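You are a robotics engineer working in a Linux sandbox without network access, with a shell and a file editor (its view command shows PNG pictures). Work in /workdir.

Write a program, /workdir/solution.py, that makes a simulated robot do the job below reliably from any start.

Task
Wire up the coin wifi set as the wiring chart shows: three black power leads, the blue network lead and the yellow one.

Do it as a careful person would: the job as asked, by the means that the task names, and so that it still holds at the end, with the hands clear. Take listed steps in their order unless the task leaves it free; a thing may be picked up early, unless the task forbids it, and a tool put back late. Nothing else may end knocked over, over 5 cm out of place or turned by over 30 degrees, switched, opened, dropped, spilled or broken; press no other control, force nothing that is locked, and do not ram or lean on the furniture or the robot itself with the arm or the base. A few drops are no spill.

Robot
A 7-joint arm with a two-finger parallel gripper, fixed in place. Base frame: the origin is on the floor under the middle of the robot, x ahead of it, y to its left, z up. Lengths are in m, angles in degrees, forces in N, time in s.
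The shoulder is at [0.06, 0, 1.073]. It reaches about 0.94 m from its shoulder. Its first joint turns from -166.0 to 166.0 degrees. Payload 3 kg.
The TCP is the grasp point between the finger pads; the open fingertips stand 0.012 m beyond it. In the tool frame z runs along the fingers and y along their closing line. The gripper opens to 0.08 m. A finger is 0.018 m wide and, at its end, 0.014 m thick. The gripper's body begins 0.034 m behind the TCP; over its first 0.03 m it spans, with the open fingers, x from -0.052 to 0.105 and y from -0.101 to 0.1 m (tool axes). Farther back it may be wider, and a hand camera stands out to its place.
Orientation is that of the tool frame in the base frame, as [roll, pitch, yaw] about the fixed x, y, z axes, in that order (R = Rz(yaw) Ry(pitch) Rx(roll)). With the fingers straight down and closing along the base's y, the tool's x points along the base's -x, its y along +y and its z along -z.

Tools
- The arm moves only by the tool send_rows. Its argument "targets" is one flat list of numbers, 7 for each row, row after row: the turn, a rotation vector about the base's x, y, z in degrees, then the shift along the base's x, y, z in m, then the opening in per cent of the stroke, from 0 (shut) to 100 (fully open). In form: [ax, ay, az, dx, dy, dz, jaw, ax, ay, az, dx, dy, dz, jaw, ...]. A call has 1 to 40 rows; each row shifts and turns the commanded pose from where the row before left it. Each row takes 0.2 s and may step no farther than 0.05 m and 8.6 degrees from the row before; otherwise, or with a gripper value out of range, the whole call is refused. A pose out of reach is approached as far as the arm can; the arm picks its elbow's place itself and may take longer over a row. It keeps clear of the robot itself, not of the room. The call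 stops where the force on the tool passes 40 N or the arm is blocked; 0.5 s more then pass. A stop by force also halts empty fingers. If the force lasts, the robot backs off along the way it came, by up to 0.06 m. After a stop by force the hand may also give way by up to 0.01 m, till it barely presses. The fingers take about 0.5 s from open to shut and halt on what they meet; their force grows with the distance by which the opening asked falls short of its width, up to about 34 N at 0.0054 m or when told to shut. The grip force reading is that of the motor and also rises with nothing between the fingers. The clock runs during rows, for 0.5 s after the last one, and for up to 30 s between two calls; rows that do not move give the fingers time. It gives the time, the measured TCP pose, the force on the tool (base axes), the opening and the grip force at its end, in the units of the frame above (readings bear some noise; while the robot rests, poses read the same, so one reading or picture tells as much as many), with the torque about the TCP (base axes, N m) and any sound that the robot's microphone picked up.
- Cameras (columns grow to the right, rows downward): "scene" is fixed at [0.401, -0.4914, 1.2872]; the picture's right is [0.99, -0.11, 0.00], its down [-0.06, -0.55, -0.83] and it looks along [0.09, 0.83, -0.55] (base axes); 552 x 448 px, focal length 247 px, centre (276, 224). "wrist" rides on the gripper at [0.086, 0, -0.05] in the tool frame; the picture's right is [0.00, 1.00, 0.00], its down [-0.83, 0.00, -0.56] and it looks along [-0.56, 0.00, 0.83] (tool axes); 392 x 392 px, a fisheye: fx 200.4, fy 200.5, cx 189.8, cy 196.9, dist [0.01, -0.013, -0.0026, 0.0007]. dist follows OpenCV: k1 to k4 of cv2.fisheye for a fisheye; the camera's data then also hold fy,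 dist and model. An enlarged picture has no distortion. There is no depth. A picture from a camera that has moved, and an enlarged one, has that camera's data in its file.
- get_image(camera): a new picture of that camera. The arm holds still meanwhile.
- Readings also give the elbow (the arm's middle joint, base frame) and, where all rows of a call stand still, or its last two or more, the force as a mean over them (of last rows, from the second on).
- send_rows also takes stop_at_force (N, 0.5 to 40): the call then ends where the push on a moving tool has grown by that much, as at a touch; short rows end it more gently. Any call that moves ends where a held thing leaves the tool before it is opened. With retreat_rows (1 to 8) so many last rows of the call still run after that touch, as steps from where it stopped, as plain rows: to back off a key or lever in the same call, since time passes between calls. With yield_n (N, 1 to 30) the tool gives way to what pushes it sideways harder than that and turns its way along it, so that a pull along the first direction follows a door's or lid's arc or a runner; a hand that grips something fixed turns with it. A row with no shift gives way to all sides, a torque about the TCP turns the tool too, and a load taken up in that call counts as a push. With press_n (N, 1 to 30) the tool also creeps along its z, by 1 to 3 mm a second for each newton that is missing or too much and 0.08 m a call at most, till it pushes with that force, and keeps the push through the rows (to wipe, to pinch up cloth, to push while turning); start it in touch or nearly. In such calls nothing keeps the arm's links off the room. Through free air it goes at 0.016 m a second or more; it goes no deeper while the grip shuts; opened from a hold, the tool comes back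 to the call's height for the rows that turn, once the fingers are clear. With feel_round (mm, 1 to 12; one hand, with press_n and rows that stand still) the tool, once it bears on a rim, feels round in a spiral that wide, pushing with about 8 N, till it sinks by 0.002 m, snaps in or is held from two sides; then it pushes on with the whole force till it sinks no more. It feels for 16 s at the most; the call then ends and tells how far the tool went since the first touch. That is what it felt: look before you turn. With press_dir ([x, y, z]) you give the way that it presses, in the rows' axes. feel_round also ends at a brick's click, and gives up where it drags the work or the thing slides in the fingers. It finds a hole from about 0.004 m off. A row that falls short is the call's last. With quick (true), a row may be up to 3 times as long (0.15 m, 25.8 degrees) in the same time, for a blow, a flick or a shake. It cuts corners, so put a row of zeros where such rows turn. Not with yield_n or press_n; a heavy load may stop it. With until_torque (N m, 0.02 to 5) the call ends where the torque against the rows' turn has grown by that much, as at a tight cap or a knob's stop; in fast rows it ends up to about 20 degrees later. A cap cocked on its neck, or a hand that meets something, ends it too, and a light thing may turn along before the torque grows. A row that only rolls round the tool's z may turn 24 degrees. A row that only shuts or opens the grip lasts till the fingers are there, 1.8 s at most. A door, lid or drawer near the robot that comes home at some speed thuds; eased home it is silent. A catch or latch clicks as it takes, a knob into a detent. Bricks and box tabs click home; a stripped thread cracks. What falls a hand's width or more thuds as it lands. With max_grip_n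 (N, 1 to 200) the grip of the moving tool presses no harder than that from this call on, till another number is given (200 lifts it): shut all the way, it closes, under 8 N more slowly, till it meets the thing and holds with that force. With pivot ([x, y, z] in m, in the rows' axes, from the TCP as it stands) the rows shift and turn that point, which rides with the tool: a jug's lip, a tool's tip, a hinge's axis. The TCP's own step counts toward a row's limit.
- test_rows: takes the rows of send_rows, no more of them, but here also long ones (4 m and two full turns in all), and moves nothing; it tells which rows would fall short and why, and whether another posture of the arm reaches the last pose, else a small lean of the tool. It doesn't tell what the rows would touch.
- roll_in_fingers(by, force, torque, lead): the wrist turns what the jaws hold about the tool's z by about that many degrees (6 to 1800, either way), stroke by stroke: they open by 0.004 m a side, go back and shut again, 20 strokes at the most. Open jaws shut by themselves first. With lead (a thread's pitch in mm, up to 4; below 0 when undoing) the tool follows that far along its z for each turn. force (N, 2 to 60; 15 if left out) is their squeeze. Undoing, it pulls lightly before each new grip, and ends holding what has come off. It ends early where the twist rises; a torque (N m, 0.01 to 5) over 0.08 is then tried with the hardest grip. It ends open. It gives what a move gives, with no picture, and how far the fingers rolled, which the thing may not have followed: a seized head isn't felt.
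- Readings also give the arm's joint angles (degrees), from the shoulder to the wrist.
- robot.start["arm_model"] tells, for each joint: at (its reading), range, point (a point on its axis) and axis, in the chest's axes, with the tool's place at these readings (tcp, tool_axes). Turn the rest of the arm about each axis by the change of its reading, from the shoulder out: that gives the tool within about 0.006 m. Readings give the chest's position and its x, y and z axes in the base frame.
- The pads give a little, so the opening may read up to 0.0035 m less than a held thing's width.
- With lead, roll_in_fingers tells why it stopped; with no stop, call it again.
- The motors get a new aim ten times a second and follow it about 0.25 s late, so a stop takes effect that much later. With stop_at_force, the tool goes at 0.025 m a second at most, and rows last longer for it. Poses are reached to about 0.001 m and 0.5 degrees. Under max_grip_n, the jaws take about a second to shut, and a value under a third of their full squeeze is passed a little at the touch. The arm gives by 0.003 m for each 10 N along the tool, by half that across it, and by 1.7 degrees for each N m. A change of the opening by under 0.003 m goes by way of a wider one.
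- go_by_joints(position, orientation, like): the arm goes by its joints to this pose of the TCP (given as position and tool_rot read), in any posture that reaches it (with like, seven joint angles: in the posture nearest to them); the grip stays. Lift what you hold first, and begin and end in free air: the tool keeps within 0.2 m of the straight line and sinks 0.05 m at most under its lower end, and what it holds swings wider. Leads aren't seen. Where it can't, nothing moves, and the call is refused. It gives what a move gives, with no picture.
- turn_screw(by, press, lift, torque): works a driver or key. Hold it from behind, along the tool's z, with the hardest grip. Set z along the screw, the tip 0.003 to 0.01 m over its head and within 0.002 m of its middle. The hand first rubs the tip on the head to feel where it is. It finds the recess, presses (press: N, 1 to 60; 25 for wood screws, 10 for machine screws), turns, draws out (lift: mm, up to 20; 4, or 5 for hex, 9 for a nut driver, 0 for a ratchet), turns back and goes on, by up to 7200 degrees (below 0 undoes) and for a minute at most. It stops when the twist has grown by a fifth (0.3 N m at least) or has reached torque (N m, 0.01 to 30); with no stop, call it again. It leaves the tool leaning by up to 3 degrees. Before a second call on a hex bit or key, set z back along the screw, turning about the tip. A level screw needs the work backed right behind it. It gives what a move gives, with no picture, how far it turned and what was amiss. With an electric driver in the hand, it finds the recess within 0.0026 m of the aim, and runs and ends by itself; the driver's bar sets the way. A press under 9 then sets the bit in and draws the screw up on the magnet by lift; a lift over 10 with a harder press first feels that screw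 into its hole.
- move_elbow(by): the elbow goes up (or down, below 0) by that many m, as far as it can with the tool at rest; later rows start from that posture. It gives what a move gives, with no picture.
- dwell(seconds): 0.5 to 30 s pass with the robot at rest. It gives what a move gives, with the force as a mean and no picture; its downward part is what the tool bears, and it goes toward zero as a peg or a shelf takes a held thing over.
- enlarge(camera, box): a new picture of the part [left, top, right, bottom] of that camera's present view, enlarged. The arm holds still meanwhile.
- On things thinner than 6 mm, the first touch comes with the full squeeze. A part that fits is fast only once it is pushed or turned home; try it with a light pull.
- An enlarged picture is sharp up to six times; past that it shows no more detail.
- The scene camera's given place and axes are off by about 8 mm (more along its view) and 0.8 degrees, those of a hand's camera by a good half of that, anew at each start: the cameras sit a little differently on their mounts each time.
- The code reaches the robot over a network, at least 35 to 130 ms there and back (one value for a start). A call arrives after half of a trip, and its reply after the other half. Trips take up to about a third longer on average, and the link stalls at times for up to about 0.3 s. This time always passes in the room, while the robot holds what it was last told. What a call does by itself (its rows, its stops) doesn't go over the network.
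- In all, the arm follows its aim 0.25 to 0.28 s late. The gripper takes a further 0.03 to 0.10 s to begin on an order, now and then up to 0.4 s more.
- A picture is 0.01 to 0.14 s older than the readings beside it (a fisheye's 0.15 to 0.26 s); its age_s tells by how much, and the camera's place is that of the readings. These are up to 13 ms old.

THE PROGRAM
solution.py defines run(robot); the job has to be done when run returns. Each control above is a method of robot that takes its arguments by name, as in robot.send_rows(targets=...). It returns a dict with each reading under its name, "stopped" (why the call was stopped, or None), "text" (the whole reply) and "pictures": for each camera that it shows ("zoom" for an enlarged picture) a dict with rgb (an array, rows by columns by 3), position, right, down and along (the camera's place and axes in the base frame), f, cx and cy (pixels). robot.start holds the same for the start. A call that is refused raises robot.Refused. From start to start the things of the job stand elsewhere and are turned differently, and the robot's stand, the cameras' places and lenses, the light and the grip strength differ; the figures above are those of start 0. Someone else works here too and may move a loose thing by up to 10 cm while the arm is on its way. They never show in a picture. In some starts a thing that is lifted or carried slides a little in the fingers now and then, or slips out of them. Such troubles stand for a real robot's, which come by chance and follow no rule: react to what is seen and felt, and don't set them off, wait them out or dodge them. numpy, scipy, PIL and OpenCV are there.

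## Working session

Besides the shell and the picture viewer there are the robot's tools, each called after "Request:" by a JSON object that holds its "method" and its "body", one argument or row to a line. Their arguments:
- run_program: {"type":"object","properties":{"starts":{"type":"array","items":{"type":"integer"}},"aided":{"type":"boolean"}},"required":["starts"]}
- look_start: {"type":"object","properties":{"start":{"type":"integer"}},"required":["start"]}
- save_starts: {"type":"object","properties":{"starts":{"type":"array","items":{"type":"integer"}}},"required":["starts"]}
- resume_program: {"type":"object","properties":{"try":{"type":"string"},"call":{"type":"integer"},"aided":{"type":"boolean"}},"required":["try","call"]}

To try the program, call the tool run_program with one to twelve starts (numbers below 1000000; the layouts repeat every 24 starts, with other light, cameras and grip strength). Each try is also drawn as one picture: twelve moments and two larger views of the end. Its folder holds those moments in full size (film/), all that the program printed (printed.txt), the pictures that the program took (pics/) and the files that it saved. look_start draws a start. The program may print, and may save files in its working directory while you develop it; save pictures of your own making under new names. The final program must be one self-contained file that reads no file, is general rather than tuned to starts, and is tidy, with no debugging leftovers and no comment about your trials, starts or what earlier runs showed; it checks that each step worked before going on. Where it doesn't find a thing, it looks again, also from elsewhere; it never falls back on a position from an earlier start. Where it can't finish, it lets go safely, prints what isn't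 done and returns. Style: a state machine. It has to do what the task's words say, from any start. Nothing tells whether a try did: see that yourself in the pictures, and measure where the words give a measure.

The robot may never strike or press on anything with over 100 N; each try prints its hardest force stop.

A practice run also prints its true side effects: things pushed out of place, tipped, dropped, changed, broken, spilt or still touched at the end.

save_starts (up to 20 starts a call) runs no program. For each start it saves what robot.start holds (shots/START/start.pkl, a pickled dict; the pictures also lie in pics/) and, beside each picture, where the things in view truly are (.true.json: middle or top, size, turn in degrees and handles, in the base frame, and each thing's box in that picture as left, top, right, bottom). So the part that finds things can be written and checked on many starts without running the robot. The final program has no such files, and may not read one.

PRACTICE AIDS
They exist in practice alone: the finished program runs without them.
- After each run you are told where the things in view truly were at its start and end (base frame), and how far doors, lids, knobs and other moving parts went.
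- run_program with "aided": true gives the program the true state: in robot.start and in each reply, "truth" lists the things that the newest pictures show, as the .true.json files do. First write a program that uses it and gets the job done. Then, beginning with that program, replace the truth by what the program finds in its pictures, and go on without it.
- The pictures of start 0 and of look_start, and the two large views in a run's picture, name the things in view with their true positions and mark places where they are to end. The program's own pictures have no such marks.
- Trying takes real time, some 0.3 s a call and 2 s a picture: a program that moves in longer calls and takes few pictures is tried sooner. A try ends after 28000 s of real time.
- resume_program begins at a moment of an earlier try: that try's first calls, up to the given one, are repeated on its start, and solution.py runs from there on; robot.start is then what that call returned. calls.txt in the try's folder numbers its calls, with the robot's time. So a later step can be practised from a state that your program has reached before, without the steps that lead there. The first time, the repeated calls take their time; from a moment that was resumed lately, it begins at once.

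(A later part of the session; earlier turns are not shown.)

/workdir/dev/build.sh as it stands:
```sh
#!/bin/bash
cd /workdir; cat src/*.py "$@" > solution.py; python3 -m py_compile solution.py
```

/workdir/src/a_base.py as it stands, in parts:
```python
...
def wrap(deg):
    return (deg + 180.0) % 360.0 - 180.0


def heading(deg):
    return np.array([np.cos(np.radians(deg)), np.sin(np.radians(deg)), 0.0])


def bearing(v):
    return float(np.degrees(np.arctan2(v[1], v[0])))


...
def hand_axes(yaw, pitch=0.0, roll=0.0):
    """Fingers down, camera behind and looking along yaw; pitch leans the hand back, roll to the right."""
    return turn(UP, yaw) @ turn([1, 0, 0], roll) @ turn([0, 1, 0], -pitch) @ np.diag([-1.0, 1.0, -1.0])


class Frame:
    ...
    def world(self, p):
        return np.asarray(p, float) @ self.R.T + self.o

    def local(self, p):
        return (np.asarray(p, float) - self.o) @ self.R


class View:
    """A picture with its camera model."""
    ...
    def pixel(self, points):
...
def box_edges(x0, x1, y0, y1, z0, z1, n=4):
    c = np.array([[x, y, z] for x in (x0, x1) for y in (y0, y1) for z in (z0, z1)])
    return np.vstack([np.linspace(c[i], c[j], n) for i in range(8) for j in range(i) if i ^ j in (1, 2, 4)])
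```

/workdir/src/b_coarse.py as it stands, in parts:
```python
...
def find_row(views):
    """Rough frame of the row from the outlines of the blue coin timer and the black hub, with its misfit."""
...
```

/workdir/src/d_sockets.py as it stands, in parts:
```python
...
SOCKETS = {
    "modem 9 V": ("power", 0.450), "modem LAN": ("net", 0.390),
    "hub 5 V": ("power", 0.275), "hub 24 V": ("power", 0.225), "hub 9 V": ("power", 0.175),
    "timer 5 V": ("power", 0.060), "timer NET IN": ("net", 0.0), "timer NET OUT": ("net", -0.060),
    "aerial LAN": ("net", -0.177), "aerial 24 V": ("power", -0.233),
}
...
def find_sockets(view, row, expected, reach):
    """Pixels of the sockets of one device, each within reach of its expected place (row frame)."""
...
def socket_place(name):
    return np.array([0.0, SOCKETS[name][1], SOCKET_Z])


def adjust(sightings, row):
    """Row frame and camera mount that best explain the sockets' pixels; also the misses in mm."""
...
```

View /workdir/v/a.png

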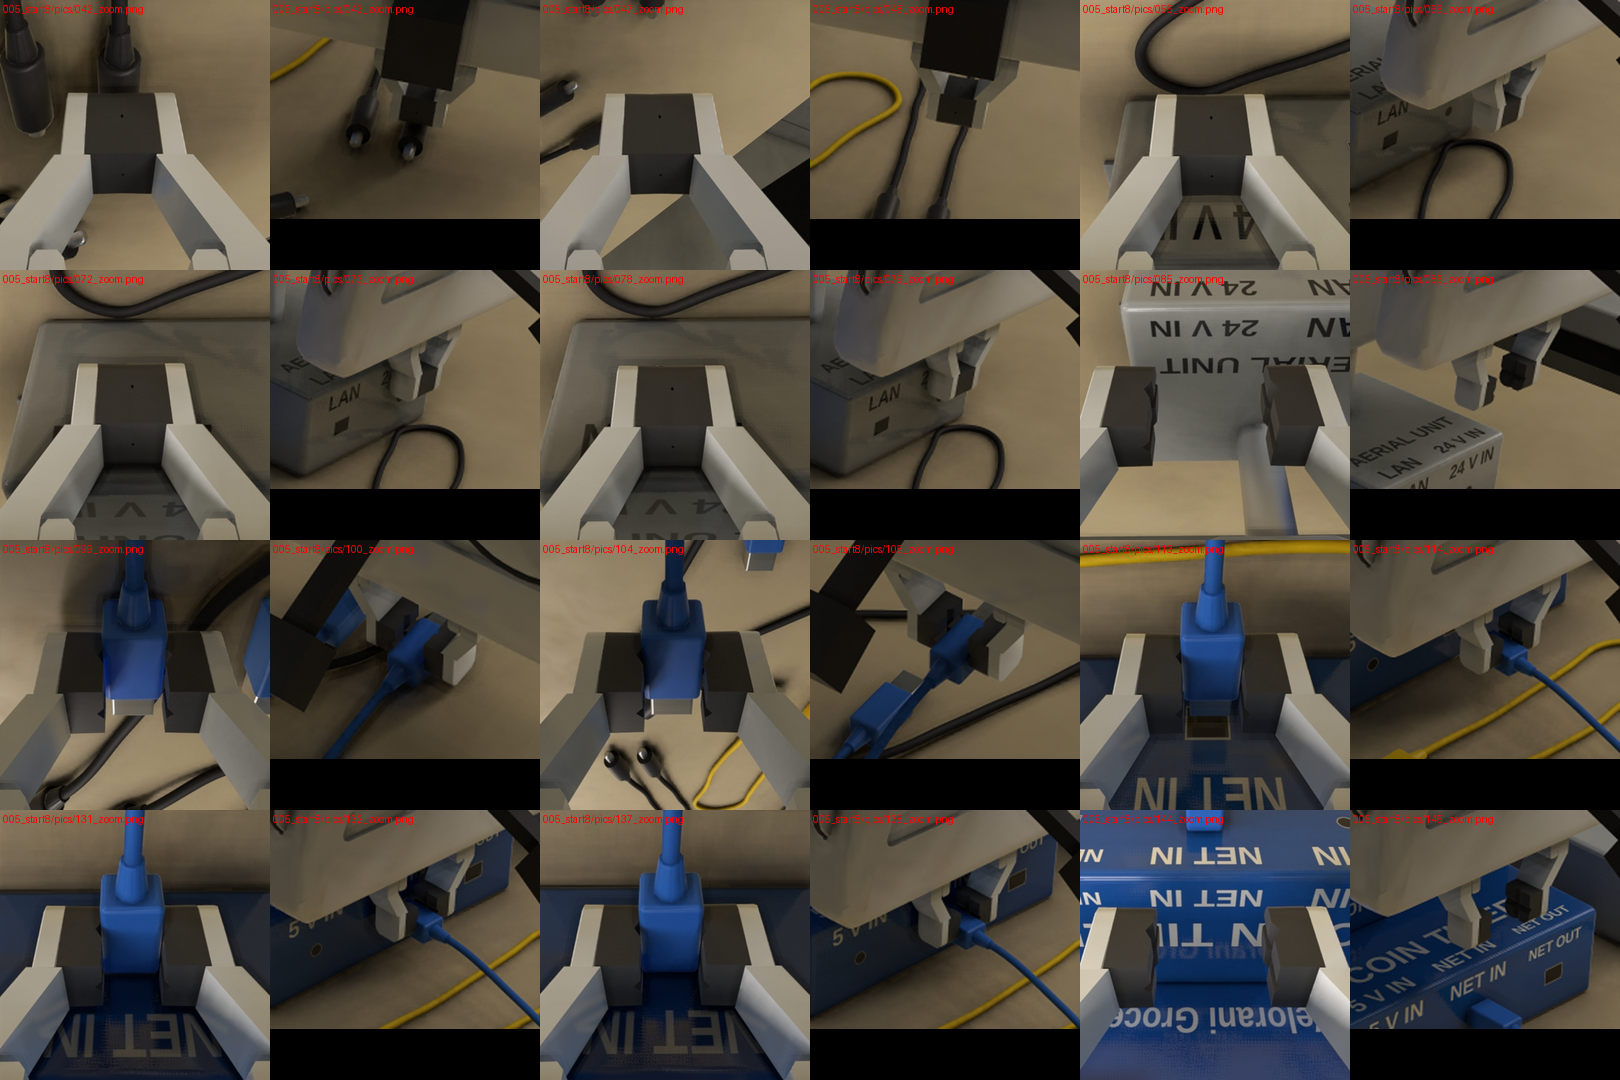

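```bash
cd /workdir; cat > src/c_arm.py <<'EOF'


# ---------------------------------------------------------------- the arm

CAMERA = np.array([0.086, 0.0, -0.05])      # in the tool frame
STROKE = 0.08


class Arm:
    """Moves the hand to poses given as place and (yaw, pitch, roll), and takes pictures."""

    def __init__(self, robot):
        self.robot, self.mount, self.opening, self.heard = robot, np.zeros(6), STROKE, ""
        self.angles = np.zeros(3)
        self.note(robot.start)

    def note(self, reply):
        self.reply, self.gap, self.stopped = reply, reply["finger_gap"], reply["stopped"]
        self.p = np.array(reply["position"], float)
        self.R = Rot.from_euler("xyz", reply["tool_rot"], degrees=True).as_matrix()
        self.force = np.array(reply.get("mean force", reply["contact_force"]), float)
        self.heard += str(reply.get("heard", ""))
        yaw, roll, pitch = Rot.from_matrix(self.R @ np.diag([-1.0, 1.0, -1.0])).as_euler("ZXY", degrees=True)
        self.angles = np.array([self.angles[0] + wrap(yaw - self.angles[0]), -pitch, roll])

    @staticmethod
    def wrist_yaw(p, yaw):
        """The turn count of yaw that lies best within the wrist's range at p."""
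        middle = bearing(p - [0.06, 0, 0]) + 45
        return middle + wrap(yaw - middle)

    def rows(self, stops, step=0.03, spin=7.0):
        """Rows that lead through the stops, each a place and its angles."""
        p, angles, out = self.p, self.angles, []
        for q, b in stops:
            b = angles if b is None else np.array(b, float)
            n = int(np.ceil(max(np.linalg.norm(q - p) / step, np.linalg.norm(b - angles) / spin, 1)))
            axes = [hand_axes(*a) for a in np.linspace(angles, b, n + 1)]
            out += [np.r_[Rot.from_matrix(R1 @ R0.T).as_rotvec(degrees=True), (q - p) / n]
                    for R0, R1 in zip(axes, axes[1:])]
            p, angles = q, b
        return out

    def flat(self, rows):
        return [float(a) for row in rows for a in (*row, 100 * self.opening / STROKE)]

    def send(self, rows, **options):
        """Run rows; False if they were stopped."""
        for k in range(0, len(rows), 20):
            self.note(self.robot.send_rows(targets=self.flat(rows[k:k + 20]), **options))
            if self.stopped:
                return False
        return True

    def move(self, p, angles=None, step=0.03, spin=7.0, **options):
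        return self.send(self.rows([(p, angles)], step, spin), **options)

    def settle(self, p, angles, tolerance=0.0005, **options):
        """Take out what is left of the error after a move."""
        for _ in range(4):
            if np.linalg.norm(p - self.p) < tolerance and abs(angles - self.angles).max() < 0.6:
                break
            if not self.move(p, angles, **options):
                return False
        return True

    def grip(self, opening):
        self.opening = opening
        self.send([np.zeros(6)] * 2)

    def rest(self, seconds=0.5):
        self.note(self.robot.dwell(seconds=seconds))

    def look(self, camera="wrist"):
        self.rest()
        return View(self.robot.get_image(camera=camera)["pictures"][camera], self.mount if camera == "wrist" else None)

    def zoom(self, wide, points, camera="wrist"):
        """An enlarged picture of the part of the wide view that holds the points."""
        uv = wide.pixel(points).reshape(-1, 2)
        lo, hi = uv.min(0).clip(0, None), np.minimum(uv.max(0), wide.rgb.shape[1::-1])
        box = [int(lo[0]), int(lo[1]), int(hi[0]), int(hi[1])]
        return View(self.robot.enlarge(camera=camera, box=box)["pictures"]["zoom"], self.mount if camera == "wrist" else None)
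EOF
cat > dev/p_cal.py <<'EOF'

LOG=open('log.txt','w')
np.set_printoptions(precision=4,suppress=True,linewidth=170)
def log(*a): print(*a,file=LOG,flush=True)
def survey(arm):
    robot=arm.robot
    row,f=find_row([View(robot.start['pictures'][c]) for c in ('wrist','scene')])
    arm.move(np.r_[arm.p[:2],1.1])
    arm.move(row.world([-0.2,0.1,0.33]),(row.yaw,0,0))
    row,f=find_row([arm.look()])
    sight=[]
    for cam,yaw,pitch,roll,devs in (
        ((-0.20,0.33,0.17),0,15,0,('modem','hub')),
        ((-0.15,0.28,0.19),40,-15,0,('modem',)),
        ((-0.15,0.28,0.17),-45,0,10,('hub',)),
        ((-0.17,0.10,0.12),0,20,-15,('hub','timer')),
        ((-0.17,-0.06,0.22),30,-15,0,('timer',)),
        ((-0.17,-0.10,0.15),-25,10,15,('timer','aerial'))):
        a=(row.yaw+yaw,pitch,roll)
        arm.move(row.world(cam)-hand_axes(*a)@CAMERA,a)
        wide=arm.look()
        for dev in devs:
            ex={n:socket_place(n) for n in SOCKETS if n.startswith(dev)}
            v=arm.zoom(wide,row.world([p+[0,a,b] for p in ex.values() for a in (-.025,.025) for b in (-.02,.02)]))
            r=find_sockets(v,row,ex,0.025)
            sight+=[(v,n,uv) for n,uv in r.items()]
            log(dev,len(r),len(ex))
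    pickle.dump(([(v.pic,n,uv) for v,n,uv in sight],row.o,row.yaw),open('sight.pkl','wb'))
    row,arm.mount,miss=adjust(sight,row)
    log('ROW',row.o.tolist(),row.yaw,'MOUNT',arm.mount.tolist(),miss.round(2))
    return row
import pickle
def st(arm,row,tag):
    r=arm.reply
    log(tag,'p',(row.local(arm.p)*1000).round(1),(arm.angles-[row.yaw,0,0]).round(1),'F',(arm.force@row.R).round(1),'gap',arm.gap,str(r['stopped'])[:60],[l[:70] for l in r['text'].split('\n') if l.split(':')[0] not in ('clock','position','tool_rot','contact_force','ft_torque','finger_gap','grip_force','joint angles','elbow','chest position','chest axes','mean force') and not l.startswith(('joints allow','stopped'))])
EOF
cat > dev/p_x2.py <<'EOF'

def run(robot):
    arm=Arm(robot)
    row=survey(arm)
    S=lambda t: st(arm,row,t)
    def probe(tag,x,y,a,op,z0=0.035):
        arm.opening=op; a=np.array(a,float)+[row.yaw,0,0]
        arm.move(arm.p*[1,1,0]+[0,0,.83]); arm.move(row.world([x,y,.09]),a); arm.move(row.world([x,y,z0]),a)
        arm.move(row.world([x,y,0.005]),a,step=0.002,stop_at_force=3); S(tag)
    for a,op in (((0,0,0),.0),((0,0,0),.024),((90,0,10),.024),((90,0,20),.024),((90,0,20),.012),((90,0,30),.024),((0,10,0),.024),((0,-20,0),.024),((0,18,0),.024)):
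        probe(f'table {op}',-.26,-.05,a,op)
    # body against the aerial unit / modem
    for x,roll in ((-.03,0),(-.06,0),(-.085,0),(-.095,0),(-.103,0),(-.035,-8),(-.06,-8)):
        probe('body',x,0.49 if False else -0.24,(-90,0,roll),.022)
    def truth(near):
        r=robot.get_image(camera='wrist')
        T=[t for t in r['truth'] if 'plug' in t['name']]
        return min(T,key=lambda t:np.linalg.norm(np.array(t['centre'])-near))
    def shots():
        w=arm.look(); arm.zoom(w,arm.p+box_edges(-.035,.03,-.015,.015,0,.016)@arm.R.T*[1,1,1])
    arm.move(arm.p+[0,0,.08])
    for near,sock,offs in (([0.445,0.027,0.746],'hub 9 V',((0,0),(1.5,0),(0,2),(3,0),(0,-3),(0,0))),([0.513,0.031,0.746],'aerial LAN',((0,0),(1.,0),(0,1.5),(2,0),(0,-2.5)))):
        t=min([t for t in robot.start['truth'] if 'plug' in t['name']],key=lambda t:np.linalg.norm(np.array(t['centre'])-near))
        c=np.array(t['centre']); yaw=arm.wrist_yaw(c,t['yaw']+90); a=np.array([yaw,0,0])
        g=c-0.002*heading(yaw)
        arm.opening=.024
        arm.move(g+[0,0,.10],a); arm.move(g+[0,0,.02],a); arm.settle(g+[0,0,.02],a); S('above'); log(arm.reply['joint angles'],arm.reply['elbow'])
        arm.move(g,a,step=0.002,stop_at_force=3); S('touch')
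        arm.grip(0); S('shut'); log(truth(c)); pg=arm.p.copy(); shots()
        arm.move(arm.p+[0,0,.04]); S('lift'); t=truth(arm.p); log((np.array(t['centre'])-arm.p)@arm.R)
        a=np.array([row.yaw,0,0])
        s=socket_place(sock)+[0,0,pg[2]-.746]
        arm.move(row.world(s+[-.07,0,.02]),a); S('over'); log(arm.reply['joint angles'],arm.reply['elbow'])
        for dy,dz in offs:
            q=row.world(s+[-.032,dy/1000,dz/1000]); arm.move(q,a); arm.settle(q,a); S(f'pre {dy} {dz}'); t=truth(arm.p); log((np.array(t['centre'])-arm.p)@arm.R,t['yaw'],t['tilt']); shots()
            arm.move(arm.p+row.R[:,0]*.024,step=0.001,stop_at_force=18); S('in')
            if row.local(arm.p)[0]<-0.019:
                arm.send([np.zeros(6)]*10,press_n=18,feel_round=4,press_dir=row.R[:,0].tolist()); S('feel')
            for k in range(8):
                arm.send([np.r_[0,0,0,-row.R[:,0]*.001]]*2+[np.zeros(6)]*2); S('pull')
                if row.local(arm.p)[0]<-0.022: break
            else: break
        arm.grip(.024); arm.move(arm.p+[0,0,.08]); log(truth(arm.p))
EOF
dev/build.sh dev/p_cal.py dev/p_x2.py
```

```text
(no output)
```

Request:
{"method": "run_program", "body": {
  "starts": [8],
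  "aided": true
}}

```text
start 8: the program ran to its end; ended at 317 s after 251 calls; force stops 9, the hardest at 40 N; side effects: none; picture: runs/006_start8/film.png
truly, at the start (base frame, m): power lead middle [0.56, 0.326, 0.742]; power plug middle [0.523, 0.169, 0.746], turned 174.0 degrees; power plug middle [0.563, 0.165, 0.746], turned 174.0 degrees; power lead middle [0.53, -0.206, 0.742]; power plug middle [0.436, -0.074, 0.746], turned 30.0 degrees; power plug middle [0.459, -0.062, 0.746], turned 29.0 degrees; power lead middle [0.488, 0.179, 0.745]; power plug middle [0.407, 0.042, 0.746], turned 158.0 degrees; power plug middle [0.445, 0.027, 0.746], turned 158.0 degrees; blue network lead middle [0.399, 0.317, 0.742]; blue network plug middle [0.418, 0.16, 0.746], turned -166.0 degrees; blue network plug middle [0.457, 0.17, 0.746], turned -166.0 degrees; yellow network lead middle [0.539, -0.079, 0.743]; yellow network plug middle [0.513, 0.031, 0.746], turned 4.0 degrees; yellow network plug middle [0.553, 0.035, 0.746], turned 4.0 degrees
truly, at the end (base frame, m): power lead middle [0.56, 0.326, 0.742]; power plug middle [0.523, 0.169, 0.746], turned 174.0 degrees; power plug middle [0.563, 0.165, 0.746], turned 174.0 degrees; power lead middle [0.53, -0.206, 0.742]; power plug middle [0.436, -0.074, 0.746], turned 30.0 degrees; power plug middle [0.46, -0.062, 0.746], turned 29.0 degrees; power lead middle [0.475, 0.209, 0.744]; power plug middle [0.41, 0.046, 0.746], turned 160.0 degrees; power plug middle [0.56, 0.067, 0.746], turned -139.0 degrees; blue network lead middle [0.399, 0.317, 0.742]; blue network plug middle [0.418, 0.16, 0.746], turned -166.0 degrees; blue network plug middle [0.457, 0.17, 0.746], turned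 -166.0 degrees; yellow network lead middle [0.562, -0.234, 0.748]; yellow network plug middle [0.59, -0.242, 0.765], turned -90.0 degrees; yellow network plug middle [0.548, -0.086, 0.746], turned 6.0 degrees
```

```bash
cd /workdir; cut -c1-210 runs/006_start8/log.txt | tail -n +9 | sed 's/stopped in row/S/; s/the force on the tool changed by as much/touch/; s/  */ /g' | head -120
```

```text
aerial 2 2
ROW [0.6101443111135134, -0.06426559386382465, 0.7402972604622776] -0.01357112305255951 MOUNT [-0.0026161570117471814, 0.0023906511154114483, 0.007720662892782931, 0.0004017320069550031, -0.004403826073828045, 
table 0.0 p [-261.5 -50.1 12. ] [0. 0.2 0. ] F [-0.4 0.5 0.4] gap 0.0 S 15: touch []
table 0.024 p [-258.5 -51.6 12.2] [-0.4 0. 0.1] F [ 0.7 0. -0.9] gap 0.0239 S 13: touch []
table 0.024 p [-260.9 -51.2 16.3] [90. -0. 9.8] F [-0.9 -0.1 2.2] gap 0.0239 S 12: touch []
table 0.024 p [-259.6 -48.2 20.4] [90. 0.3 19.8] F [ 0.6 0.9 -0.2] gap 0.024 S 9: touch a []
table 0.012 p [-259.4 -49.8 18.3] [89.8 -0.2 20.1] F [0.3 1.6 3.5] gap 0.0121 S 10: touch []
table 0.024 p [-259.2 -50.6 23.5] [89.9 0. 29.8] F [-0.1 0.7 1.9] gap 0.0238 S 8: touch a []
table 0.024 p [-260.4 -50.3 13.5] [ 0.2 10.2 -0.2] F [ 0.1 -0.7 -0.7] gap 0.0239 S 13: touch []
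table 0.024 p [-259.9 -50.4 14.3] [ 0. -19.7 0. ] F [-1.1 -0.3 2.5] gap 0.0239 S 14: the force on the tool passed its limit at ['stops so far: 1, the hardest at 40 N']
table 0.024 p [-259.6 -49. 14.3] [ 0. 17.7 0. ] F [-0.7 -0.8 0.8] gap 0.0239 S 13: touch ['stops so far: 1, the hardest at 40 N']
body p [ -33.7 -239.2 73.5] [-89.4 0.2 0.3] F [-0.7 -0. 0.8] gap 0.0224 S 5: the force on the tool passed its limit at ['stops so far: 4, the hardest at 40 N']
body p [ -60. -240.3 21.3] [-90. 0.2 0.1] F [-0.5 0.7 0.2] gap 0.0224 S 9: touch a ['stops so far: 4, the hardest at 40 N']
body p [ -85.9 -241.4 21.5] [-90. -0. 0.] F [-1.1 -0.3 0.1] gap 0.0224 S 10: touch ['stops so far: 4, the hardest at 40 N']
body p [ -95.2 -239.8 19.3] [-90. -0. -0.1] F [-0.2 0.2 0.5] gap 0.0224 S 10: the force on the tool passed its limit at ['stops so far: 5, the hardest at 40 N']
body p [-103.9 -239.1 12.2] [-90. -0. -0.1] F [-0.5 0.1 1.3] gap 0.0224 S 14: touch ['stops so far: 5, the hardest at 40 N']
body p [ -45. -240.6 80.1] [-90. 0.4 -5.6] F [0.4 0.3 0.1] gap 0.0224 S 7: the force on the tool passed its limit at ['stops so far: 8, the hardest at 40 N']
body p [ -60.2 -240. 34.6] [-89.9 0. -8.1] F [-0.3 0.5 1.1] gap 0.0224 S 3: touch a ['stops so far: 8, the hardest at 40 N']
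above p [-164.9 92.8 25.3] [-112.1 0.4 0.2] F [ 0.4 -0.7 -0.7] gap 0.0244 None ['stops so far: 8, the hardest at 40 N']
[37.4, 21.6, -22.8, 152.5, 46.3, 10.8, 82.4] [0.2275, 0.0894, 1.3389]
touch p [-164.8 91.7 12.1] [-111.6 -0. 0.3] F [0.9 0.4 1.2] gap 0.0244 S 8: touch a ['stops so far: 8, the hardest at 40 N']
shut p [-164.7 92.4 12.3] [-111.6 -0.1 0.1] F [-0.6 -0.1 1.4] gap 0.011 None ['stops so far: 8, the hardest at 40 N']
{'name': 'power plug', 'centre': [0.445, 0.028, 0.747], 'size': [0.012, 0.012, 0.046], 'yaw': 158.0, 'tilt': 90, 'foot_top_z': [0.74, 0.754]}
lift p [-164.6 93.8 51.8] [-111.6 -0. 0.1] F [ 0.3 -0.3 0. ] gap 0.011 None ['stops so far: 8, the hardest at 40 N']
[-0.0008 -0.0003 0.0051]
over p [-69.2 174.4 52.3] [-0.6 0. -0.1] F [-0.1 0.1 0.2] gap 0.011 None ['stops so far: 8, the hardest at 40 N']
[24.3, 23.0, -9.7, 137.4, 10.7, 20.2, 5.8] [0.2465, 0.0678, 1.3332]
pre 0 0 p [-31.4 175.2 30.8] [ 0. -0.3 -0.3] F [-0.1 0.1 -0.2] gap 0.011 None ['stops so far: 8, the hardest at 40 N']
[-0.0002 0.0001 0.0051] -90.0 90
in p [-14.3 174.3 30.7] [ 0. -0.9 -0.3] F [-19.9 -1.8 6.4] gap 0.011 None ['stops so far: 8, the hardest at 40 N']
pull p [-14.3 174.4 30.6] [-0.1 -0.5 -0.4] F [-13.9 -2.7 4.8] gap 0.011 None ['stops so far: 8, the hardest at 40 N']
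pull p [-14.3 174.4 30.6] [-0.1 -0.4 -0.4] F [-9.6 -2.4 3.4] gap 0.011 None ['stops so far: 8, the hardest at 40 N']
pull p [-14.4 174.4 30.6] [-0.1 -0.3 -0.4] F [-5.7 -2.1 2. ] gap 0.011 None ['stops so far: 8, the hardest at 40 N']
pull p [-14.4 174.4 30.5] [-0.1 -0. -0.3] F [ 1.8 -2. -0.9] gap 0.011 None ['stops so far: 8, the hardest at 40 N']
pull p [-14.5 174.4 30.5] [-0.2 0.2 -0.3] F [ 7.6 -2.7 -2.9] gap 0.011 None ['stops so far: 8, the hardest at 40 N']
pull p [-15.4 174.2 30.3] [-0.2 0.2 -0.3] F [ 8.9 -2.3 -3.1] gap 0.011 None ['stops so far: 8, the hardest at 40 N']
pull p [-18.1 174.6 30.3] [-0.1 -0. -0.3] F [ 8.9 -1. -5.2] gap 0.011 None ['stops so far: 8, the hardest at 40 N']
pull p [-23. 174.4 30.4] [-0.1 -0. -0.3] F [ 0.4 -2.2 0.4] gap 0.011 None ['heard: pop', 'stops so far: 8, the hardest at 40 N']
pre 1.5 0 p [-32.5 176.7 31.4] [ 0. -0.2 0.1] F [ 0.1 -0.3 -0.5] gap 0.011 None ['stops so far: 8, the hardest at 40 N']
[-0.0003 -0.0004 0.0057] -90.0 91
in p [-14.3 174.6 30.8] [-0.4 -0.7 -0.2] F [-21.9 -6.4 5.9] gap 0.011 None ['stops so far: 8, the hardest at 40 N']
pull p [-14.3 174.6 30.8] [-0.4 -0.7 -0.2] F [-17.1 -5.7 3.7] gap 0.011 None ['stops so far: 8, the hardest at 40 N']
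pull p [-14.4 174.6 30.7] [-0.5 -0.4 -0.2] F [-12.2 -6.5 4.1] gap 0.011 None ['stops so far: 8, the hardest at 40 N']
pull p [-14.4 174.6 30.7] [-0.4 -0.3 -0.2] F [-5.2 -4.8 -0.7] gap 0.011 None ['stops so far: 8, the hardest at 40 N']
pull p [-14.5 174.5 30.7] [-0.4 -0.2 -0.1] F [ 1.5 -2.5 -4.6] gap 0.011 None ['stops so far: 8, the hardest at 40 N']
pull p [-14.5 174.6 30.7] [-0.5 -0. -0.1] F [ 4.4 -4.7 -4.3] gap 0.011 None ['stops so far: 8, the hardest at 40 N']
pull p [-15. 174.6 30.3] [-0.5 0.1 -0.1] F [ 9. -3.5 -5.8] gap 0.011 None ['stops so far: 8, the hardest at 40 N']
pull p [-17.7 174.4 30.6] [-0.5 0.1 -0.1] F [ 8.7 -3. -5.7] gap 0.011 None ['stops so far: 8, the hardest at 40 N']
pull p [-23.1 174.9 30.6] [-0.5 -0.2 -0.1] F [ 1.1 -3.8 -4.1] gap 0.011 None ['heard: pop', 'stops so far: 8, the hardest at 40 N']
pre 0 2 p [-31. 175.2 33.1] [0.4 0. 0.2] F [ 0. -0.1 -1.1] gap 0.011 None ['stops so far: 8, the hardest at 40 N']
[0.0002 0.0001 0.0054] -90.0 91
in p [-13.9 174.1 31.2] [ 0.4 -0.5 0.1] F [-20.8 -0.4 1.5] gap 0.0109 None ['stops so far: 8, the hardest at 40 N']
pull p [-13.9 174.2 31.1] [ 0.3 -0.3 0.1] F [-12.6 -2.8 -0.4] gap 0.0109 None ['stops so far: 8, the hardest at 40 N']
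pull p [-13.9 174.2 31.1] [ 0.3 -0.2 0.1] F [-8.8 -2.1 -1.5] gap 0.0109 None ['stops so far: 8, the hardest at 40 N']
pull p [-14. 174.1 31. ] [ 0.3 -0.1 0.1] F [-3.4 -0.4 -3.9] gap 0.0109 None ['stops so far: 8, the hardest at 40 N']
pull p [-14. 174.1 31. ] [0.3 0. 0.1] F [ 0.2 0.4 -5.8] gap 0.0109 None ['stops so far: 8, the hardest at 40 N']
pull p [-14. 174.1 31.1] [0.3 0. 0.1] F [ 7.7 -0.8 -10.4] gap 0.0109 None ['stops so far: 8, the hardest at 40 N']
pull p [-15.5 174.2 31. ] [0.3 0.2 0.1] F [ 9.1 -0.3 -9. ] gap 0.0109 None ['stops so far: 8, the hardest at 40 N']
pull p [-17.9 174. 31.3] [0.3 0.1 0.1] F [ 9. -0.4 -8.5] gap 0.0109 None ['stops so far: 8, the hardest at 40 N']
pull p [-22.5 174.2 31.6] [ 0.3 -0.1 0.1] F [ 0.3 -1.9 -5.4] gap 0.0109 None ['heard: pop', 'stops so far: 8, the hardest at 40 N']
pre 3 0 p [-31.9 178.3 31.9] [-0.3 -0. 0.1] F [-0.6 0.2 1.1] gap 0.0109 None ['stops so far: 8, the hardest at 40 N']
[-0.0007 -0. 0.0052] -90.0 89
in p [-23.3 178.8 31.9] [-0.4 -0.3 0.1] F [-2.4 -0.5 1. ] gap 0.0109 S 17: touch ['stops so far: 8, the hardest at 40 N']
feel p [-14.1 174.3 31.3] [-0.3 -0.6 0. ] F [-7.8 -0.6 0.2] gap 0.0109 S 10: it sank and bears again, or is held from ['the tool went since the first touch: [0.0091, -0.0041, -0.0007]', 'heard:
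pull p [-14.2 174.3 31.3] [-0.3 -0.6 0.1] F [ 3.7 0. -1.8] gap 0.0109 None ['stops so far: 8, the hardest at 40 N']
pull p [-15.2 174.5 31. ] [-0.2 -0.5 0.1] F [ 8.7 0.9 -3.4] gap 0.0109 None ['stops so far: 8, the hardest at 40 N']
pull p [-16.2 174.5 31.5] [-0.2 -0.5 0.1] F [ 8.7 0.5 -3.5] gap 0.0109 None ['stops so far: 8, the hardest at 40 N']
pull p [-21.9 174.3 31.3] [-0.2 -0.6 0.1] F [ 4.4 0.2 -1.2] gap 0.0109 None ['heard: pop', 'stops so far: 8, the hardest at 40 N']
pull p [-23.3 174.2 31.2] [-0.2 -0.6 0. ] F [-0.1 -0. 2.8] gap 0.0109 None ['stops so far: 8, the hardest at 40 N']
pre 0 -3 p [-32.5 175.1 28.6] [-0.3 -0. 0. ] F [0.5 0. 0.8] gap 0.0109 None ['stops so far: 8, the hardest at 40 N']
[-0.0003 0.0002 0.0049] -90.0 89
in p [-22.4 174.5 29.1] [-0.2 -0.4 -0. ] F [-1.2 -0.5 1.8] gap 0.0109 S 18: touch ['stops so far: 8, the hardest at 40 N']
feel p [-13.9 174.5 30.2] [-0.1 -0.8 -0.1] F [-7.8 0.1 1.8] gap 0.0109 S 10: it sank and bears again, or is held from ['the tool went since the first touch: [0.0084, 0.0001, 0.0013]', 'heard: s
pull p [-13.9 174.5 30.1] [-0.1 -0.7 -0.1] F [ 4.1 0.7 -1.4] gap 0.0109 None ['stops so far: 8, the hardest at 40 N']
pull p [-13.9 174.5 30.1] [-0.1 -0.5 -0. ] F [ 7.4 1. -0.6] gap 0.0109 None ['stops so far: 8, the hardest at 40 N']
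pull p [-15.9 174.3 30.2] [-0.2 -0.6 -0.1] F [ 8.8 -0.1 -2.8] gap 0.0109 None ['stops so far: 8, the hardest at 40 N']
pull p [-17.7 174.4 29.9] [-0.1 -0.5 -0. ] F [ 9.1 1.1 -1.8] gap 0.0109 None ['stops so far: 8, the hardest at 40 N']
pull p [-23.4 174.1 30.2] [-0.1 -0.8 -0.1] F [ 0.1 0.6 -0.3] gap 0.0109 None ['heard: pop', 'stops so far: 8, the hardest at 40 N']
pre 0 0 p [-32.2 175.1 31.3] [-0.1 -0.1 -0.1] F [-0.3 0.3 -0.2] gap 0.0109 None ['stops so far: 8, the hardest at 40 N']
[-0. 0.0002 0.0046] -90.0 92
in p [-13.8 174.4 30.2] [-0.2 -0.8 -0.2] F [-22. -4.1 5.1] gap 0.0109 None ['stops so far: 8, the hardest at 40 N']
pull p [-13.8 174.4 30.2] [-0.2 -0.7 -0.2] F [-15. -3.9 3.1] gap 0.0109 None ['stops so far: 8, the hardest at 40 N']
pull p [-13.8 174.4 30.1] [-0.3 -0.5 -0.1] F [-6.8 -3.3 0.2] gap 0.0109 None ['stops so far: 8, the hardest at 40 N']
pull p [-13.9 174.4 30.1] [-0.3 -0.4 -0.1] F [-3.3 -2.8 -0.9] gap 0.0109 None ['stops so far: 8, the hardest at 40 N']
pull p [-13.9 174.4 30.1] [-0.3 -0.2 -0.1] F [ 0.6 -2.7 -1.9] gap 0.0109 None ['stops so far: 8, the hardest at 40 N']
pull p [-14. 174.5 30.1] [-0.4 -0.1 -0.1] F [ 6.4 -3.4 -4.1] gap 0.0109 None ['stops so far: 8, the hardest at 40 N']
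pull p [-15.1 174.5 30.2] [-0.3 0. -0.1] F [ 8.6 -1.8 -5.7] gap 0.0109 None ['stops so far: 8, the hardest at 40 N']
pull p [-17.4 174.4 29.8] [-0.2 0.1 -0.1] F [ 8.4 -3.5 -5.7] gap 0.0109 None ['stops so far: 8, the hardest at 40 N']
pull p [-22.6 174.5 30.3] [-0.1 -0.1 -0.1] F [ 0.6 -3.8 -1.4] gap 0.0109 None ['heard: pop', 'stops so far: 8, the hardest at 40 N']
{'name': 'power plug', 'centre': [0.56, 0.067, 0.746], 'size': [0.012, 0.012, 0.046], 'yaw': -139.0, 'tilt': 90, 'foot_top_z': [0.74, 0.752]}
above p [-97.3 93.1 25.6] [94. -0.3 -0.5] F [0.1 1.5 0.1] gap 0.0247 None ['stops so far: 8, the hardest at 40 N']
[3.1, 23.5, 0.3, 144.2, -2.0, 11.8, -88.6] [0.2621, 0.0135, 1.3295]
touch p [-97.9 92.8 16.4] [94. 0.1 -0.1] F [-0.3 -0.4 0.8] gap 0.0247 S 6: the force on the tool passed its limit at ['stops so far: 9, the hardest at 40 N']
shut p [-97.9 92.8 16.5] [94. 0.1 -0.1] F [ 0.2 -0.1 -0. ] gap 0.0142 None ['stops so far: 9, the hardest at 40 N']
{'name': 'yellow network plug', 'centre': [0.512, 0.03, 0.746], 'size': [0.015, 0.012, 0.05], 'yaw': 3.0, 'tilt': 91, 'foot_top_z': [0.74, 0.753]}
lift p [-96.7 94.2 56.3] [94. 0.1 -0.1] F [-0.9 -0.4 -0.8] gap 0.0142 None ['stops so far: 9, the hardest at 40 N']
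[-0.0009 -0.0006 0.0106]
over p [ -72. -177.7 57.3] [0.2 0. 0. ] F [-0. 0.4 -0.4] gap 0.0142 None ['stops so far: 9, the hardest at 40 N']
[-6.0, 28.0, -18.8, 128.6, 20.3, 26.1, -41.3] [0.2733, -0.0502, 1.3154]
pre 0 0 p [ -32. -176.5 35.5] [ 0.3 -0. -0. ] F [ 0. -0.5 1.7] gap 0.0142 None ['stops so far: 9, the hardest at 40 N']
[-0.0019 -0.0002 0.0108] -90.0 91
in p [ -13.3 -177.7 36.3] [ 0.1 -0.7 0.2] F [-19.9 2.6 6. ] gap 0.0142 None ['stops so far: 9, the hardest at 40 N']
pull p [ -13.3 -177.6 36.3] [ 0.1 -0.5 0.1] F [-13.4 -0. 3.7] gap 0.0142 None ['stops so far: 9, the hardest at 40 N']
pull p [ -13.4 -177.6 36.2] [ 0.1 -0.4 0. ] F [-9.3 -0.5 2.9] gap 0.0142 None ['stops so far: 9, the hardest at 40 N']
pull p [ -13.4 -177.6 36.2] [ 0.1 -0.3 0. ] F [-5.4 -0.8 1.2] gap 0.0142 None ['stops so far: 9, the hardest at 40 N']
pull p [ -13.6 -177.6 36.1] [ 0.2 0.1 -0.1] F [ 5.1 -3. -2.1] gap 0.0142 None ['stops so far: 9, the hardest at 40 N']
pull p [ -14.1 -177.3 35.9] [ 0.2 0.1 -0.1] F [ 9. -3.5 -5.3] gap 0.0142 None ['stops so far: 9, the hardest at 40 N']
pull p [ -15.4 -177.4 35.9] [ 0.2 0.3 -0.2] F [ 9.6 -3.3 -3.5] gap 0.0142 None ['stops so far: 9, the hardest at 40 N']
pull p [ -17.6 -177.3 36. ] [ 0.2 0.3 -0.2] F [10. -3.4 -3.5] gap 0.0142 None ['stops so far: 9, the hardest at 40 N']
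pull p [ -21.6 -177.3 35.8] [ 0.1 0.2 -0.1] F [ 3.6 -2.8 -1.1] gap 0.0142 None ['stops so far: 9, the hardest at 40 N']
{'name': 'yellow network plug', 'centre': [0.59, -0.242, 0.765], 'size': [0.015, 0.012, 0.05], 'yaw': -90.0, 'tilt': 91, 'foot_top_z': [0.759, 0.772]}
```

```bash
cd /workdir; cat > dev/p_x3.py <<'EOF'

def run(robot):
    arm=Arm(robot)
    row=survey(arm)
    S=lambda t: st(arm,row,t)
    a=(row.yaw,-20,0)
    arm.move(row.world([-.2,.1,.3]),a)
    arm.move(row.world([-.18,.12,.42])-hand_axes(*a)@CAMERA,a)
    w=arm.look(); V=[]
    for y in np.arange(-.42,.6,.27):
        for x in (-.42,-.2):
            V.append(arm.zoom(w,row.world(box_edges(x,x+.22,y,y+.27,0,0))))
    pickle.dump((w.pic,[v.pic for v in V],row.o,row.yaw,arm.mount),open('scan.pkl','wb'))
    arm.move(row.world([-.15,.3,.3]),(row.yaw,25,0)); w=arm.look()
    arm.zoom(w,row.world(box_edges(.15,.25,.15,.6,0,.3)))
    T=[t for t in robot.start['truth'] if t['name']=='power plug']
    t=max(T,key=lambda t:row.local(t['centre'])[0]); c=np.array(t['centre'])
    if abs(c[0]-.563)+abs(c[1]-.165)>.002: return
    yaw=arm.wrist_yaw(c,t['yaw']+90)
    for roll,depth in ((10,.0105),):
        a=np.array([yaw,0,roll]); R=hand_axes(*a)
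        g=c-.002*heading(yaw)-depth*R[:,2]
        arm.opening=.02
        arm.move(g-.1*R[:,2],a); arm.move(g-.02*R[:,2],a); arm.settle(g-.02*R[:,2],a); S('above'); log(arm.reply['joint angles'])
        arm.move(g,a,step=0.001,stop_at_force=3); S('down'); log(row.local(g))
        arm.grip(0); S('shut')
        def shots():
            w=arm.look(); arm.zoom(w,arm.p+box_edges(-.03,.03,-.012,.012,0.005,.016)@arm.R.T)
            T=[t for t in robot.get_image(camera='wrist')['truth'] if 'plug' in t['name']]
            t=min(T,key=lambda t:np.linalg.norm(np.array(t['centre'])-arm.p)); log((np.array(t['centre'])-arm.p)@arm.R,t['tilt'])
        shots()
        arm.move(arm.p-.04*R[:,2]); S('lift'); shots()
        a=np.array([row.yaw,0,0]); s=socket_place('hub 9 V')+[0,0,depth-.001]
        arm.move(row.world(s+[-.08,0,.03]),a); S('over'); shots()
        q=row.world(s+[-.032,0,0]); arm.move(q,a); arm.settle(q,a); S('pre'); shots()
        arm.move(arm.p+row.R[:,0]*.020,step=0.001,stop_at_force=18); S('in'); shots()
        arm.send([np.zeros(6)]*10,press_n=18,feel_round=4,press_dir=row.R[:,0].tolist()); S('feel'); shots(); log(arm.reply['text'])
        log({k:v for k,v in arm.reply.items() if k not in ('text','truth','pictures')})
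EOF
dev/build.sh dev/p_cal.py dev/p_x3.py
```

```text
(no output)
```

Request:
{"method": "run_program", "body": {
  "starts": [8,0,1,4,7,22],
  "aided": true
}}

```text
start 8: the program ran to its end; ended at 91 s after 88 calls; force stops 0; side effects: none; picture: runs/007_start8/film.png
truly, at the start (base frame, m): power lead middle [0.56, 0.326, 0.742]; power plug middle [0.523, 0.169, 0.746], turned 174.0 degrees; power plug middle [0.563, 0.165, 0.746], turned 174.0 degrees; power lead middle [0.53, -0.206, 0.742]; power plug middle [0.436, -0.074, 0.746], turned 30.0 degrees; power plug middle [0.459, -0.062, 0.746], turned 29.0 degrees; power lead middle [0.488, 0.179, 0.745]; power plug middle [0.407, 0.042, 0.746], turned 158.0 degrees; power plug middle [0.445, 0.027, 0.746], turned 158.0 degrees; blue network lead middle [0.399, 0.317, 0.742]; blue network plug middle [0.418, 0.16, 0.746], turned -166.0 degrees; blue network plug middle [0.457, 0.17, 0.746], turned -166.0 degrees; yellow network lead middle [0.539, -0.079, 0.743]; yellow network plug middle [0.513, 0.031, 0.746], turned 4.0 degrees; yellow network plug middle [0.553, 0.035, 0.746], turned 4.0 degrees
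truly, at the end (base frame, m): power lead middle [0.56, 0.326, 0.742]; power plug middle [0.523, 0.169, 0.746], turned 174.0 degrees; power plug middle [0.564, 0.165, 0.746], turned 174.0 degrees; power lead middle [0.53, -0.206, 0.742]; power lead middle [0.488, 0.179, 0.745]; power plug middle [0.407, 0.042, 0.746], turned 158.0 degrees; power plug middle [0.445, 0.027, 0.746], turned 158.0 degrees; blue network lead middle [0.399, 0.317, 0.742]; blue network plug middle [0.418, 0.16, 0.746], turned -166.0 degrees; blue network plug middle [0.457, 0.17, 0.746], turned -166.0 degrees; yellow network lead middle [0.539, -0.079, 0.743]; yellow network plug middle [0.513, 0.031, 0.746], turned 4.0 degrees; yellow network plug middle [0.553, 0.035, 0.746], turned 4.0 degrees; wiring chart middle [0.837, 0.376, 0.873], turned -90.0 degrees

start 0: the program ran to its end; ended at 40 s after 47 calls; force stops 0; side effects: none; picture: runs/007_start0/film.png
truly, at the start (base frame, m): power lead middle [0.35, 0.571, 0.742]; power plug middle [0.443, 0.447, 0.746], turned -149.0 degrees; power plug middle [0.477, 0.467, 0.746], turned -149.0 degrees; power lead middle [0.536, 0.285, 0.744]; power plug middle [0.385, 0.346, 0.746], turned 63.0 degrees; power plug middle [0.406, 0.38, 0.746], turned 58.0 degrees; power lead middle [0.151, 0.391, 0.68]; power plug middle [0.28, 0.343, 0.746], turned 73.0 degrees; power plug middle [0.273, 0.386, 0.746], turned 86.0 degrees; blue network lead middle [0.248, 0.555, 0.742]; blue network plug middle [0.344, 0.429, 0.746], turned -136.0 degrees; blue network plug middle [0.372, 0.457, 0.746], turned -136.0 degrees; yellow network lead middle [0.555, 0.286, 0.744]; yellow network plug middle [0.481, 0.381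, 0.746], turned 29.0 degrees; yellow network plug middle [0.534, 0.394, 0.746], turned 28.0 degrees
truly, at the end (base frame, m): power lead middle [0.35, 0.571, 0.742]; power plug middle [0.443, 0.447, 0.746], turned -149.0 degrees; power plug middle [0.477, 0.467, 0.746], turned -149.0 degrees; power lead middle [0.536, 0.285, 0.744]; power plug middle [0.385, 0.346, 0.746], turned 63.0 degrees; power plug middle [0.406, 0.38, 0.746], turned 58.0 degrees; power lead middle [0.151, 0.391, 0.68]; power plug middle [0.28, 0.343, 0.746], turned 73.0 degrees; power plug middle [0.273, 0.386, 0.746], turned 86.0 degrees; blue network lead middle [0.248, 0.555, 0.742]; blue network plug middle [0.344, 0.429, 0.746], turned -136.0 degrees; blue network plug middle [0.372, 0.457, 0.746], turned -136.0 degrees; yellow network lead middle [0.555, 0.286, 0.744]; yellow network plug middle [0.481, 0.381, 0.746], turned 29.0 degrees; yellow network plug middle [0.534, 0.394, 0.746], turned 28.0 degrees

start 1: the program ran to its end; ended at 42 s after 47 calls; force stops 0; side effects: none; picture: runs/007_start1/film.png
truly, at the start (base frame, m): power lead middle [0.255, 0.695, 0.743]; power plug middle [0.364, 0.576, 0.746], turned -130.0 degrees; power plug middle [0.39, 0.606, 0.746], turned -130.0 degrees; power lead middle [0.581, 0.304, 0.742]; power plug middle [0.443, 0.389, 0.746], turned 51.0 degrees; power plug middle [0.468, 0.42, 0.746], turned 51.0 degrees; power lead middle [0.149, 0.658, 0.742]; power plug middle [0.257, 0.538, 0.746], turned -131.0 degrees; power plug middle [0.283, 0.569, 0.746], turned -131.0 degrees; blue network lead middle [0.33, 0.607, 0.742]; blue network plug middle [0.44, 0.493, 0.746], turned -129.0 degrees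; blue network plug middle [0.465, 0.524, 0.746], turned -129.0 degrees; yellow network lead middle [0.611, 0.403, 0.743]; yellow network plug middle [0.505, 0.444, 0.746], turned 59.0 degrees; yellow network plug middle [0.526, 0.478, 0.746], turned 59.0 degrees
truly, at the end (base frame, m): power lead middle [0.255, 0.695, 0.743]; power plug middle [0.364, 0.576, 0.746], turned -130.0 degrees; power plug middle [0.39, 0.606, 0.746], turned -130.0 degrees; power lead middle [0.581, 0.304, 0.742]; power plug middle [0.443, 0.389, 0.746], turned 51.0 degrees; power plug middle [0.468, 0.42, 0.746], turned 51.0 degrees; power lead middle [0.149, 0.658, 0.742]; power plug middle [0.257, 0.538, 0.746], turned -131.0 degrees; power plug middle [0.283, 0.569, 0.746], turned -131.0 degrees; blue network lead middle [0.33, 0.607, 0.742]; blue network plug middle [0.44, 0.493, 0.746], turned -129.0 degrees; blue network plug middle [0.465, 0.524, 0.746], turned -129.0 degrees; yellow network lead middle [0.611, 0.403, 0.743]; yellow network plug middle [0.505, 0.444, 0.746], turned 59.0 degrees; yellow network plug middle [0.526, 0.478, 0.746], turned 59.0 degrees

start 4: the program ran to its end; ended at 42 s after 47 calls; force stops 0; side effects: none; picture: runs/007_start4/film.png
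truly, at the start (base frame, m): power lead middle [0.282, 0.608, 0.742]; power plug middle [0.398, 0.492, 0.746], turned -114.0 degrees; power plug middle [0.415, 0.528, 0.746], turned -114.0 degrees; power lead middle [0.526, 0.224, 0.742]; power plug middle [0.39, 0.312, 0.746], turned 50.0 degrees; power plug middle [0.416, 0.343, 0.746], turned 50.0 degrees; power lead middle [0.222, 0.477, 0.742]; power plug middle [0.307, 0.349, 0.746], turned -155.0 degrees; power plug middle [0.344, 0.366, 0.746], turned -155.0 degrees; blue network lead middle [0.156, 0.645, 0.742]; blue network plug middle [0.259, 0.524, 0.746], turned -132.0 degrees; blue network plug middle [0.286, 0.554, 0.746], turned -132.0 degrees; yellow network lead middle [0.576, 0.346, 0.743]; yellow network plug middle [0.471, 0.391, 0.746], turned 57.0 degrees; yellow network plug middle [0.493, 0.424, 0.746], turned 57.0 degrees
truly, at the end (base frame, m): power lead middle [0.282, 0.608, 0.742]; power plug middle [0.398, 0.492, 0.746], turned -114.0 degrees; power plug middle [0.415, 0.528, 0.746], turned -114.0 degrees; power lead middle [0.526, 0.224, 0.742]; power plug middle [0.39, 0.312, 0.746], turned 50.0 degrees; power plug middle [0.416, 0.343, 0.746], turned 50.0 degrees; power lead middle [0.222, 0.477, 0.742]; power plug middle [0.307, 0.349, 0.746], turned -155.0 degrees; power plug middle [0.344, 0.366, 0.746], turned -155.0 degrees; blue network lead middle [0.156, 0.645, 0.742]; blue network plug middle [0.259, 0.524, 0.746], turned -132.0 degrees; blue network plug middle [0.286, 0.554, 0.746], turned -132.0 degrees; yellow network lead middle [0.576, 0.346, 0.743]; yellow network plug middle [0.471, 0.391, 0.746], turned 57.0 degrees; yellow network plug middle [0.493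, 0.424, 0.746], turned 57.0 degrees

start 7: the program ran to its end; ended at 40 s after 47 calls; force stops 0; side effects: none; picture: runs/007_start7/film.png
truly, at the start (base frame, m): power lead middle [0.143, 0.647, 0.744]; power plug middle [0.244, 0.526, 0.746], turned -143.0 degrees; power plug middle [0.276, 0.55, 0.746], turned -143.0 degrees; power lead middle [0.377, 0.293, 0.744]; power plug middle [0.221, 0.351, 0.746], turned 58.0 degrees; power plug middle [0.244, 0.371, 0.746], turned 69.0 degrees; power lead middle [-0.047, 0.552, 0.742]; power plug middle [0.068, 0.438, 0.746], turned -128.0 degrees; power plug middle [0.092, 0.47, 0.746], turned -128.0 degrees; blue network lead middle [0.118, 0.609, 0.742]; blue network plug middle [0.188, 0.467, 0.746], turned -147.0 degrees; blue network plug middle [0.222, 0.489, 0.746], turned -147.0 degrees; yellow network lead middle [0.343, 0.332, 0.743]; yellow network plug middle [0.276, 0.42, 0.746], turned 22.0 degrees; yellow network plug middle [0.312, 0.445, 0.746], turned 29.0 degrees
truly, at the end (base frame, m): power lead middle [0.143, 0.647, 0.744]; power plug middle [0.244, 0.526, 0.746], turned -143.0 degrees; power plug middle [0.276, 0.55, 0.746], turned -143.0 degrees; power lead middle [0.377, 0.293, 0.744]; power plug middle [0.221, 0.351, 0.746], turned 58.0 degrees; power plug middle [0.244, 0.371, 0.746], turned 69.0 degrees; power lead middle [-0.047, 0.552, 0.742]; power plug middle [0.068, 0.438, 0.746], turned -128.0 degrees; power plug middle [0.092, 0.47, 0.746], turned -128.0 degrees; blue network lead middle [0.118, 0.609, 0.742]; blue network plug middle [0.188, 0.467, 0.746], turned -147.0 degrees; blue network plug middle [0.222, 0.489, 0.746], turned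 -147.0 degrees; yellow network lead middle [0.343, 0.332, 0.743]; yellow network plug middle [0.276, 0.42, 0.746], turned 22.0 degrees; yellow network plug middle [0.312, 0.445, 0.746], turned 29.0 degrees

start 22: the program ran to its end; ended at 42 s after 47 calls; force stops 0; side effects: none; picture: runs/007_start22/film.png
truly, at the start (base frame, m): power lead middle [0.559, 0.49, 0.742]; power plug middle [0.529, 0.341, 0.746], turned 158.0 degrees; power plug middle [0.566, 0.326, 0.746], turned 158.0 degrees; power lead middle [0.487, 0.011, 0.743]; power plug middle [0.385, 0.137, 0.746], turned 20.0 degrees; power plug middle [0.426, 0.158, 0.746], turned 41.0 degrees; power lead middle [0.332, 0.455, 0.742]; power plug middle [0.344, 0.294, 0.746], turned -168.0 degrees; power plug middle [0.383, 0.302, 0.746], turned -168.0 degrees; blue network lead middle [0.495, 0.359, 0.742]; blue network plug middle [0.536, 0.215, 0.746], turned -173.0 degrees; blue network plug middle [0.576, 0.22, 0.746], turned -173.0 degrees; yellow network lead middle [0.469, 0.12, 0.743]; yellow network plug middle [0.442, 0.231, 0.746], turned 3.0 degrees; yellow network plug middle [0.482, 0.232, 0.746], turned 2.0 degrees
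truly, at the end (base frame, m): power lead middle [0.559, 0.49, 0.742]; power plug middle [0.529, 0.341, 0.746], turned 158.0 degrees; power plug middle [0.566, 0.326, 0.746], turned 158.0 degrees; power lead middle [0.487, 0.011, 0.743]; power plug middle [0.385, 0.137, 0.746], turned 20.0 degrees; power plug middle [0.426, 0.158, 0.746], turned 41.0 degrees; power lead middle [0.332, 0.455, 0.742]; power plug middle [0.344, 0.294, 0.746], turned -168.0 degrees; power plug middle [0.383, 0.302, 0.746], turned -168.0 degrees; blue network lead middle [0.495, 0.359, 0.742]; blue network plug middle [0.536, 0.215, 0.746], turned -173.0 degrees; blue network plug middle [0.576, 0.22, 0.746], turned -173.0 degrees; yellow network lead middle [0.469, 0.12, 0.743]; yellow network plug middle [0.442, 0.231, 0.746], turned 3.0 degrees; yellow network plug middle [0.482, 0.232, 0.746], turned 2.0 degrees
```

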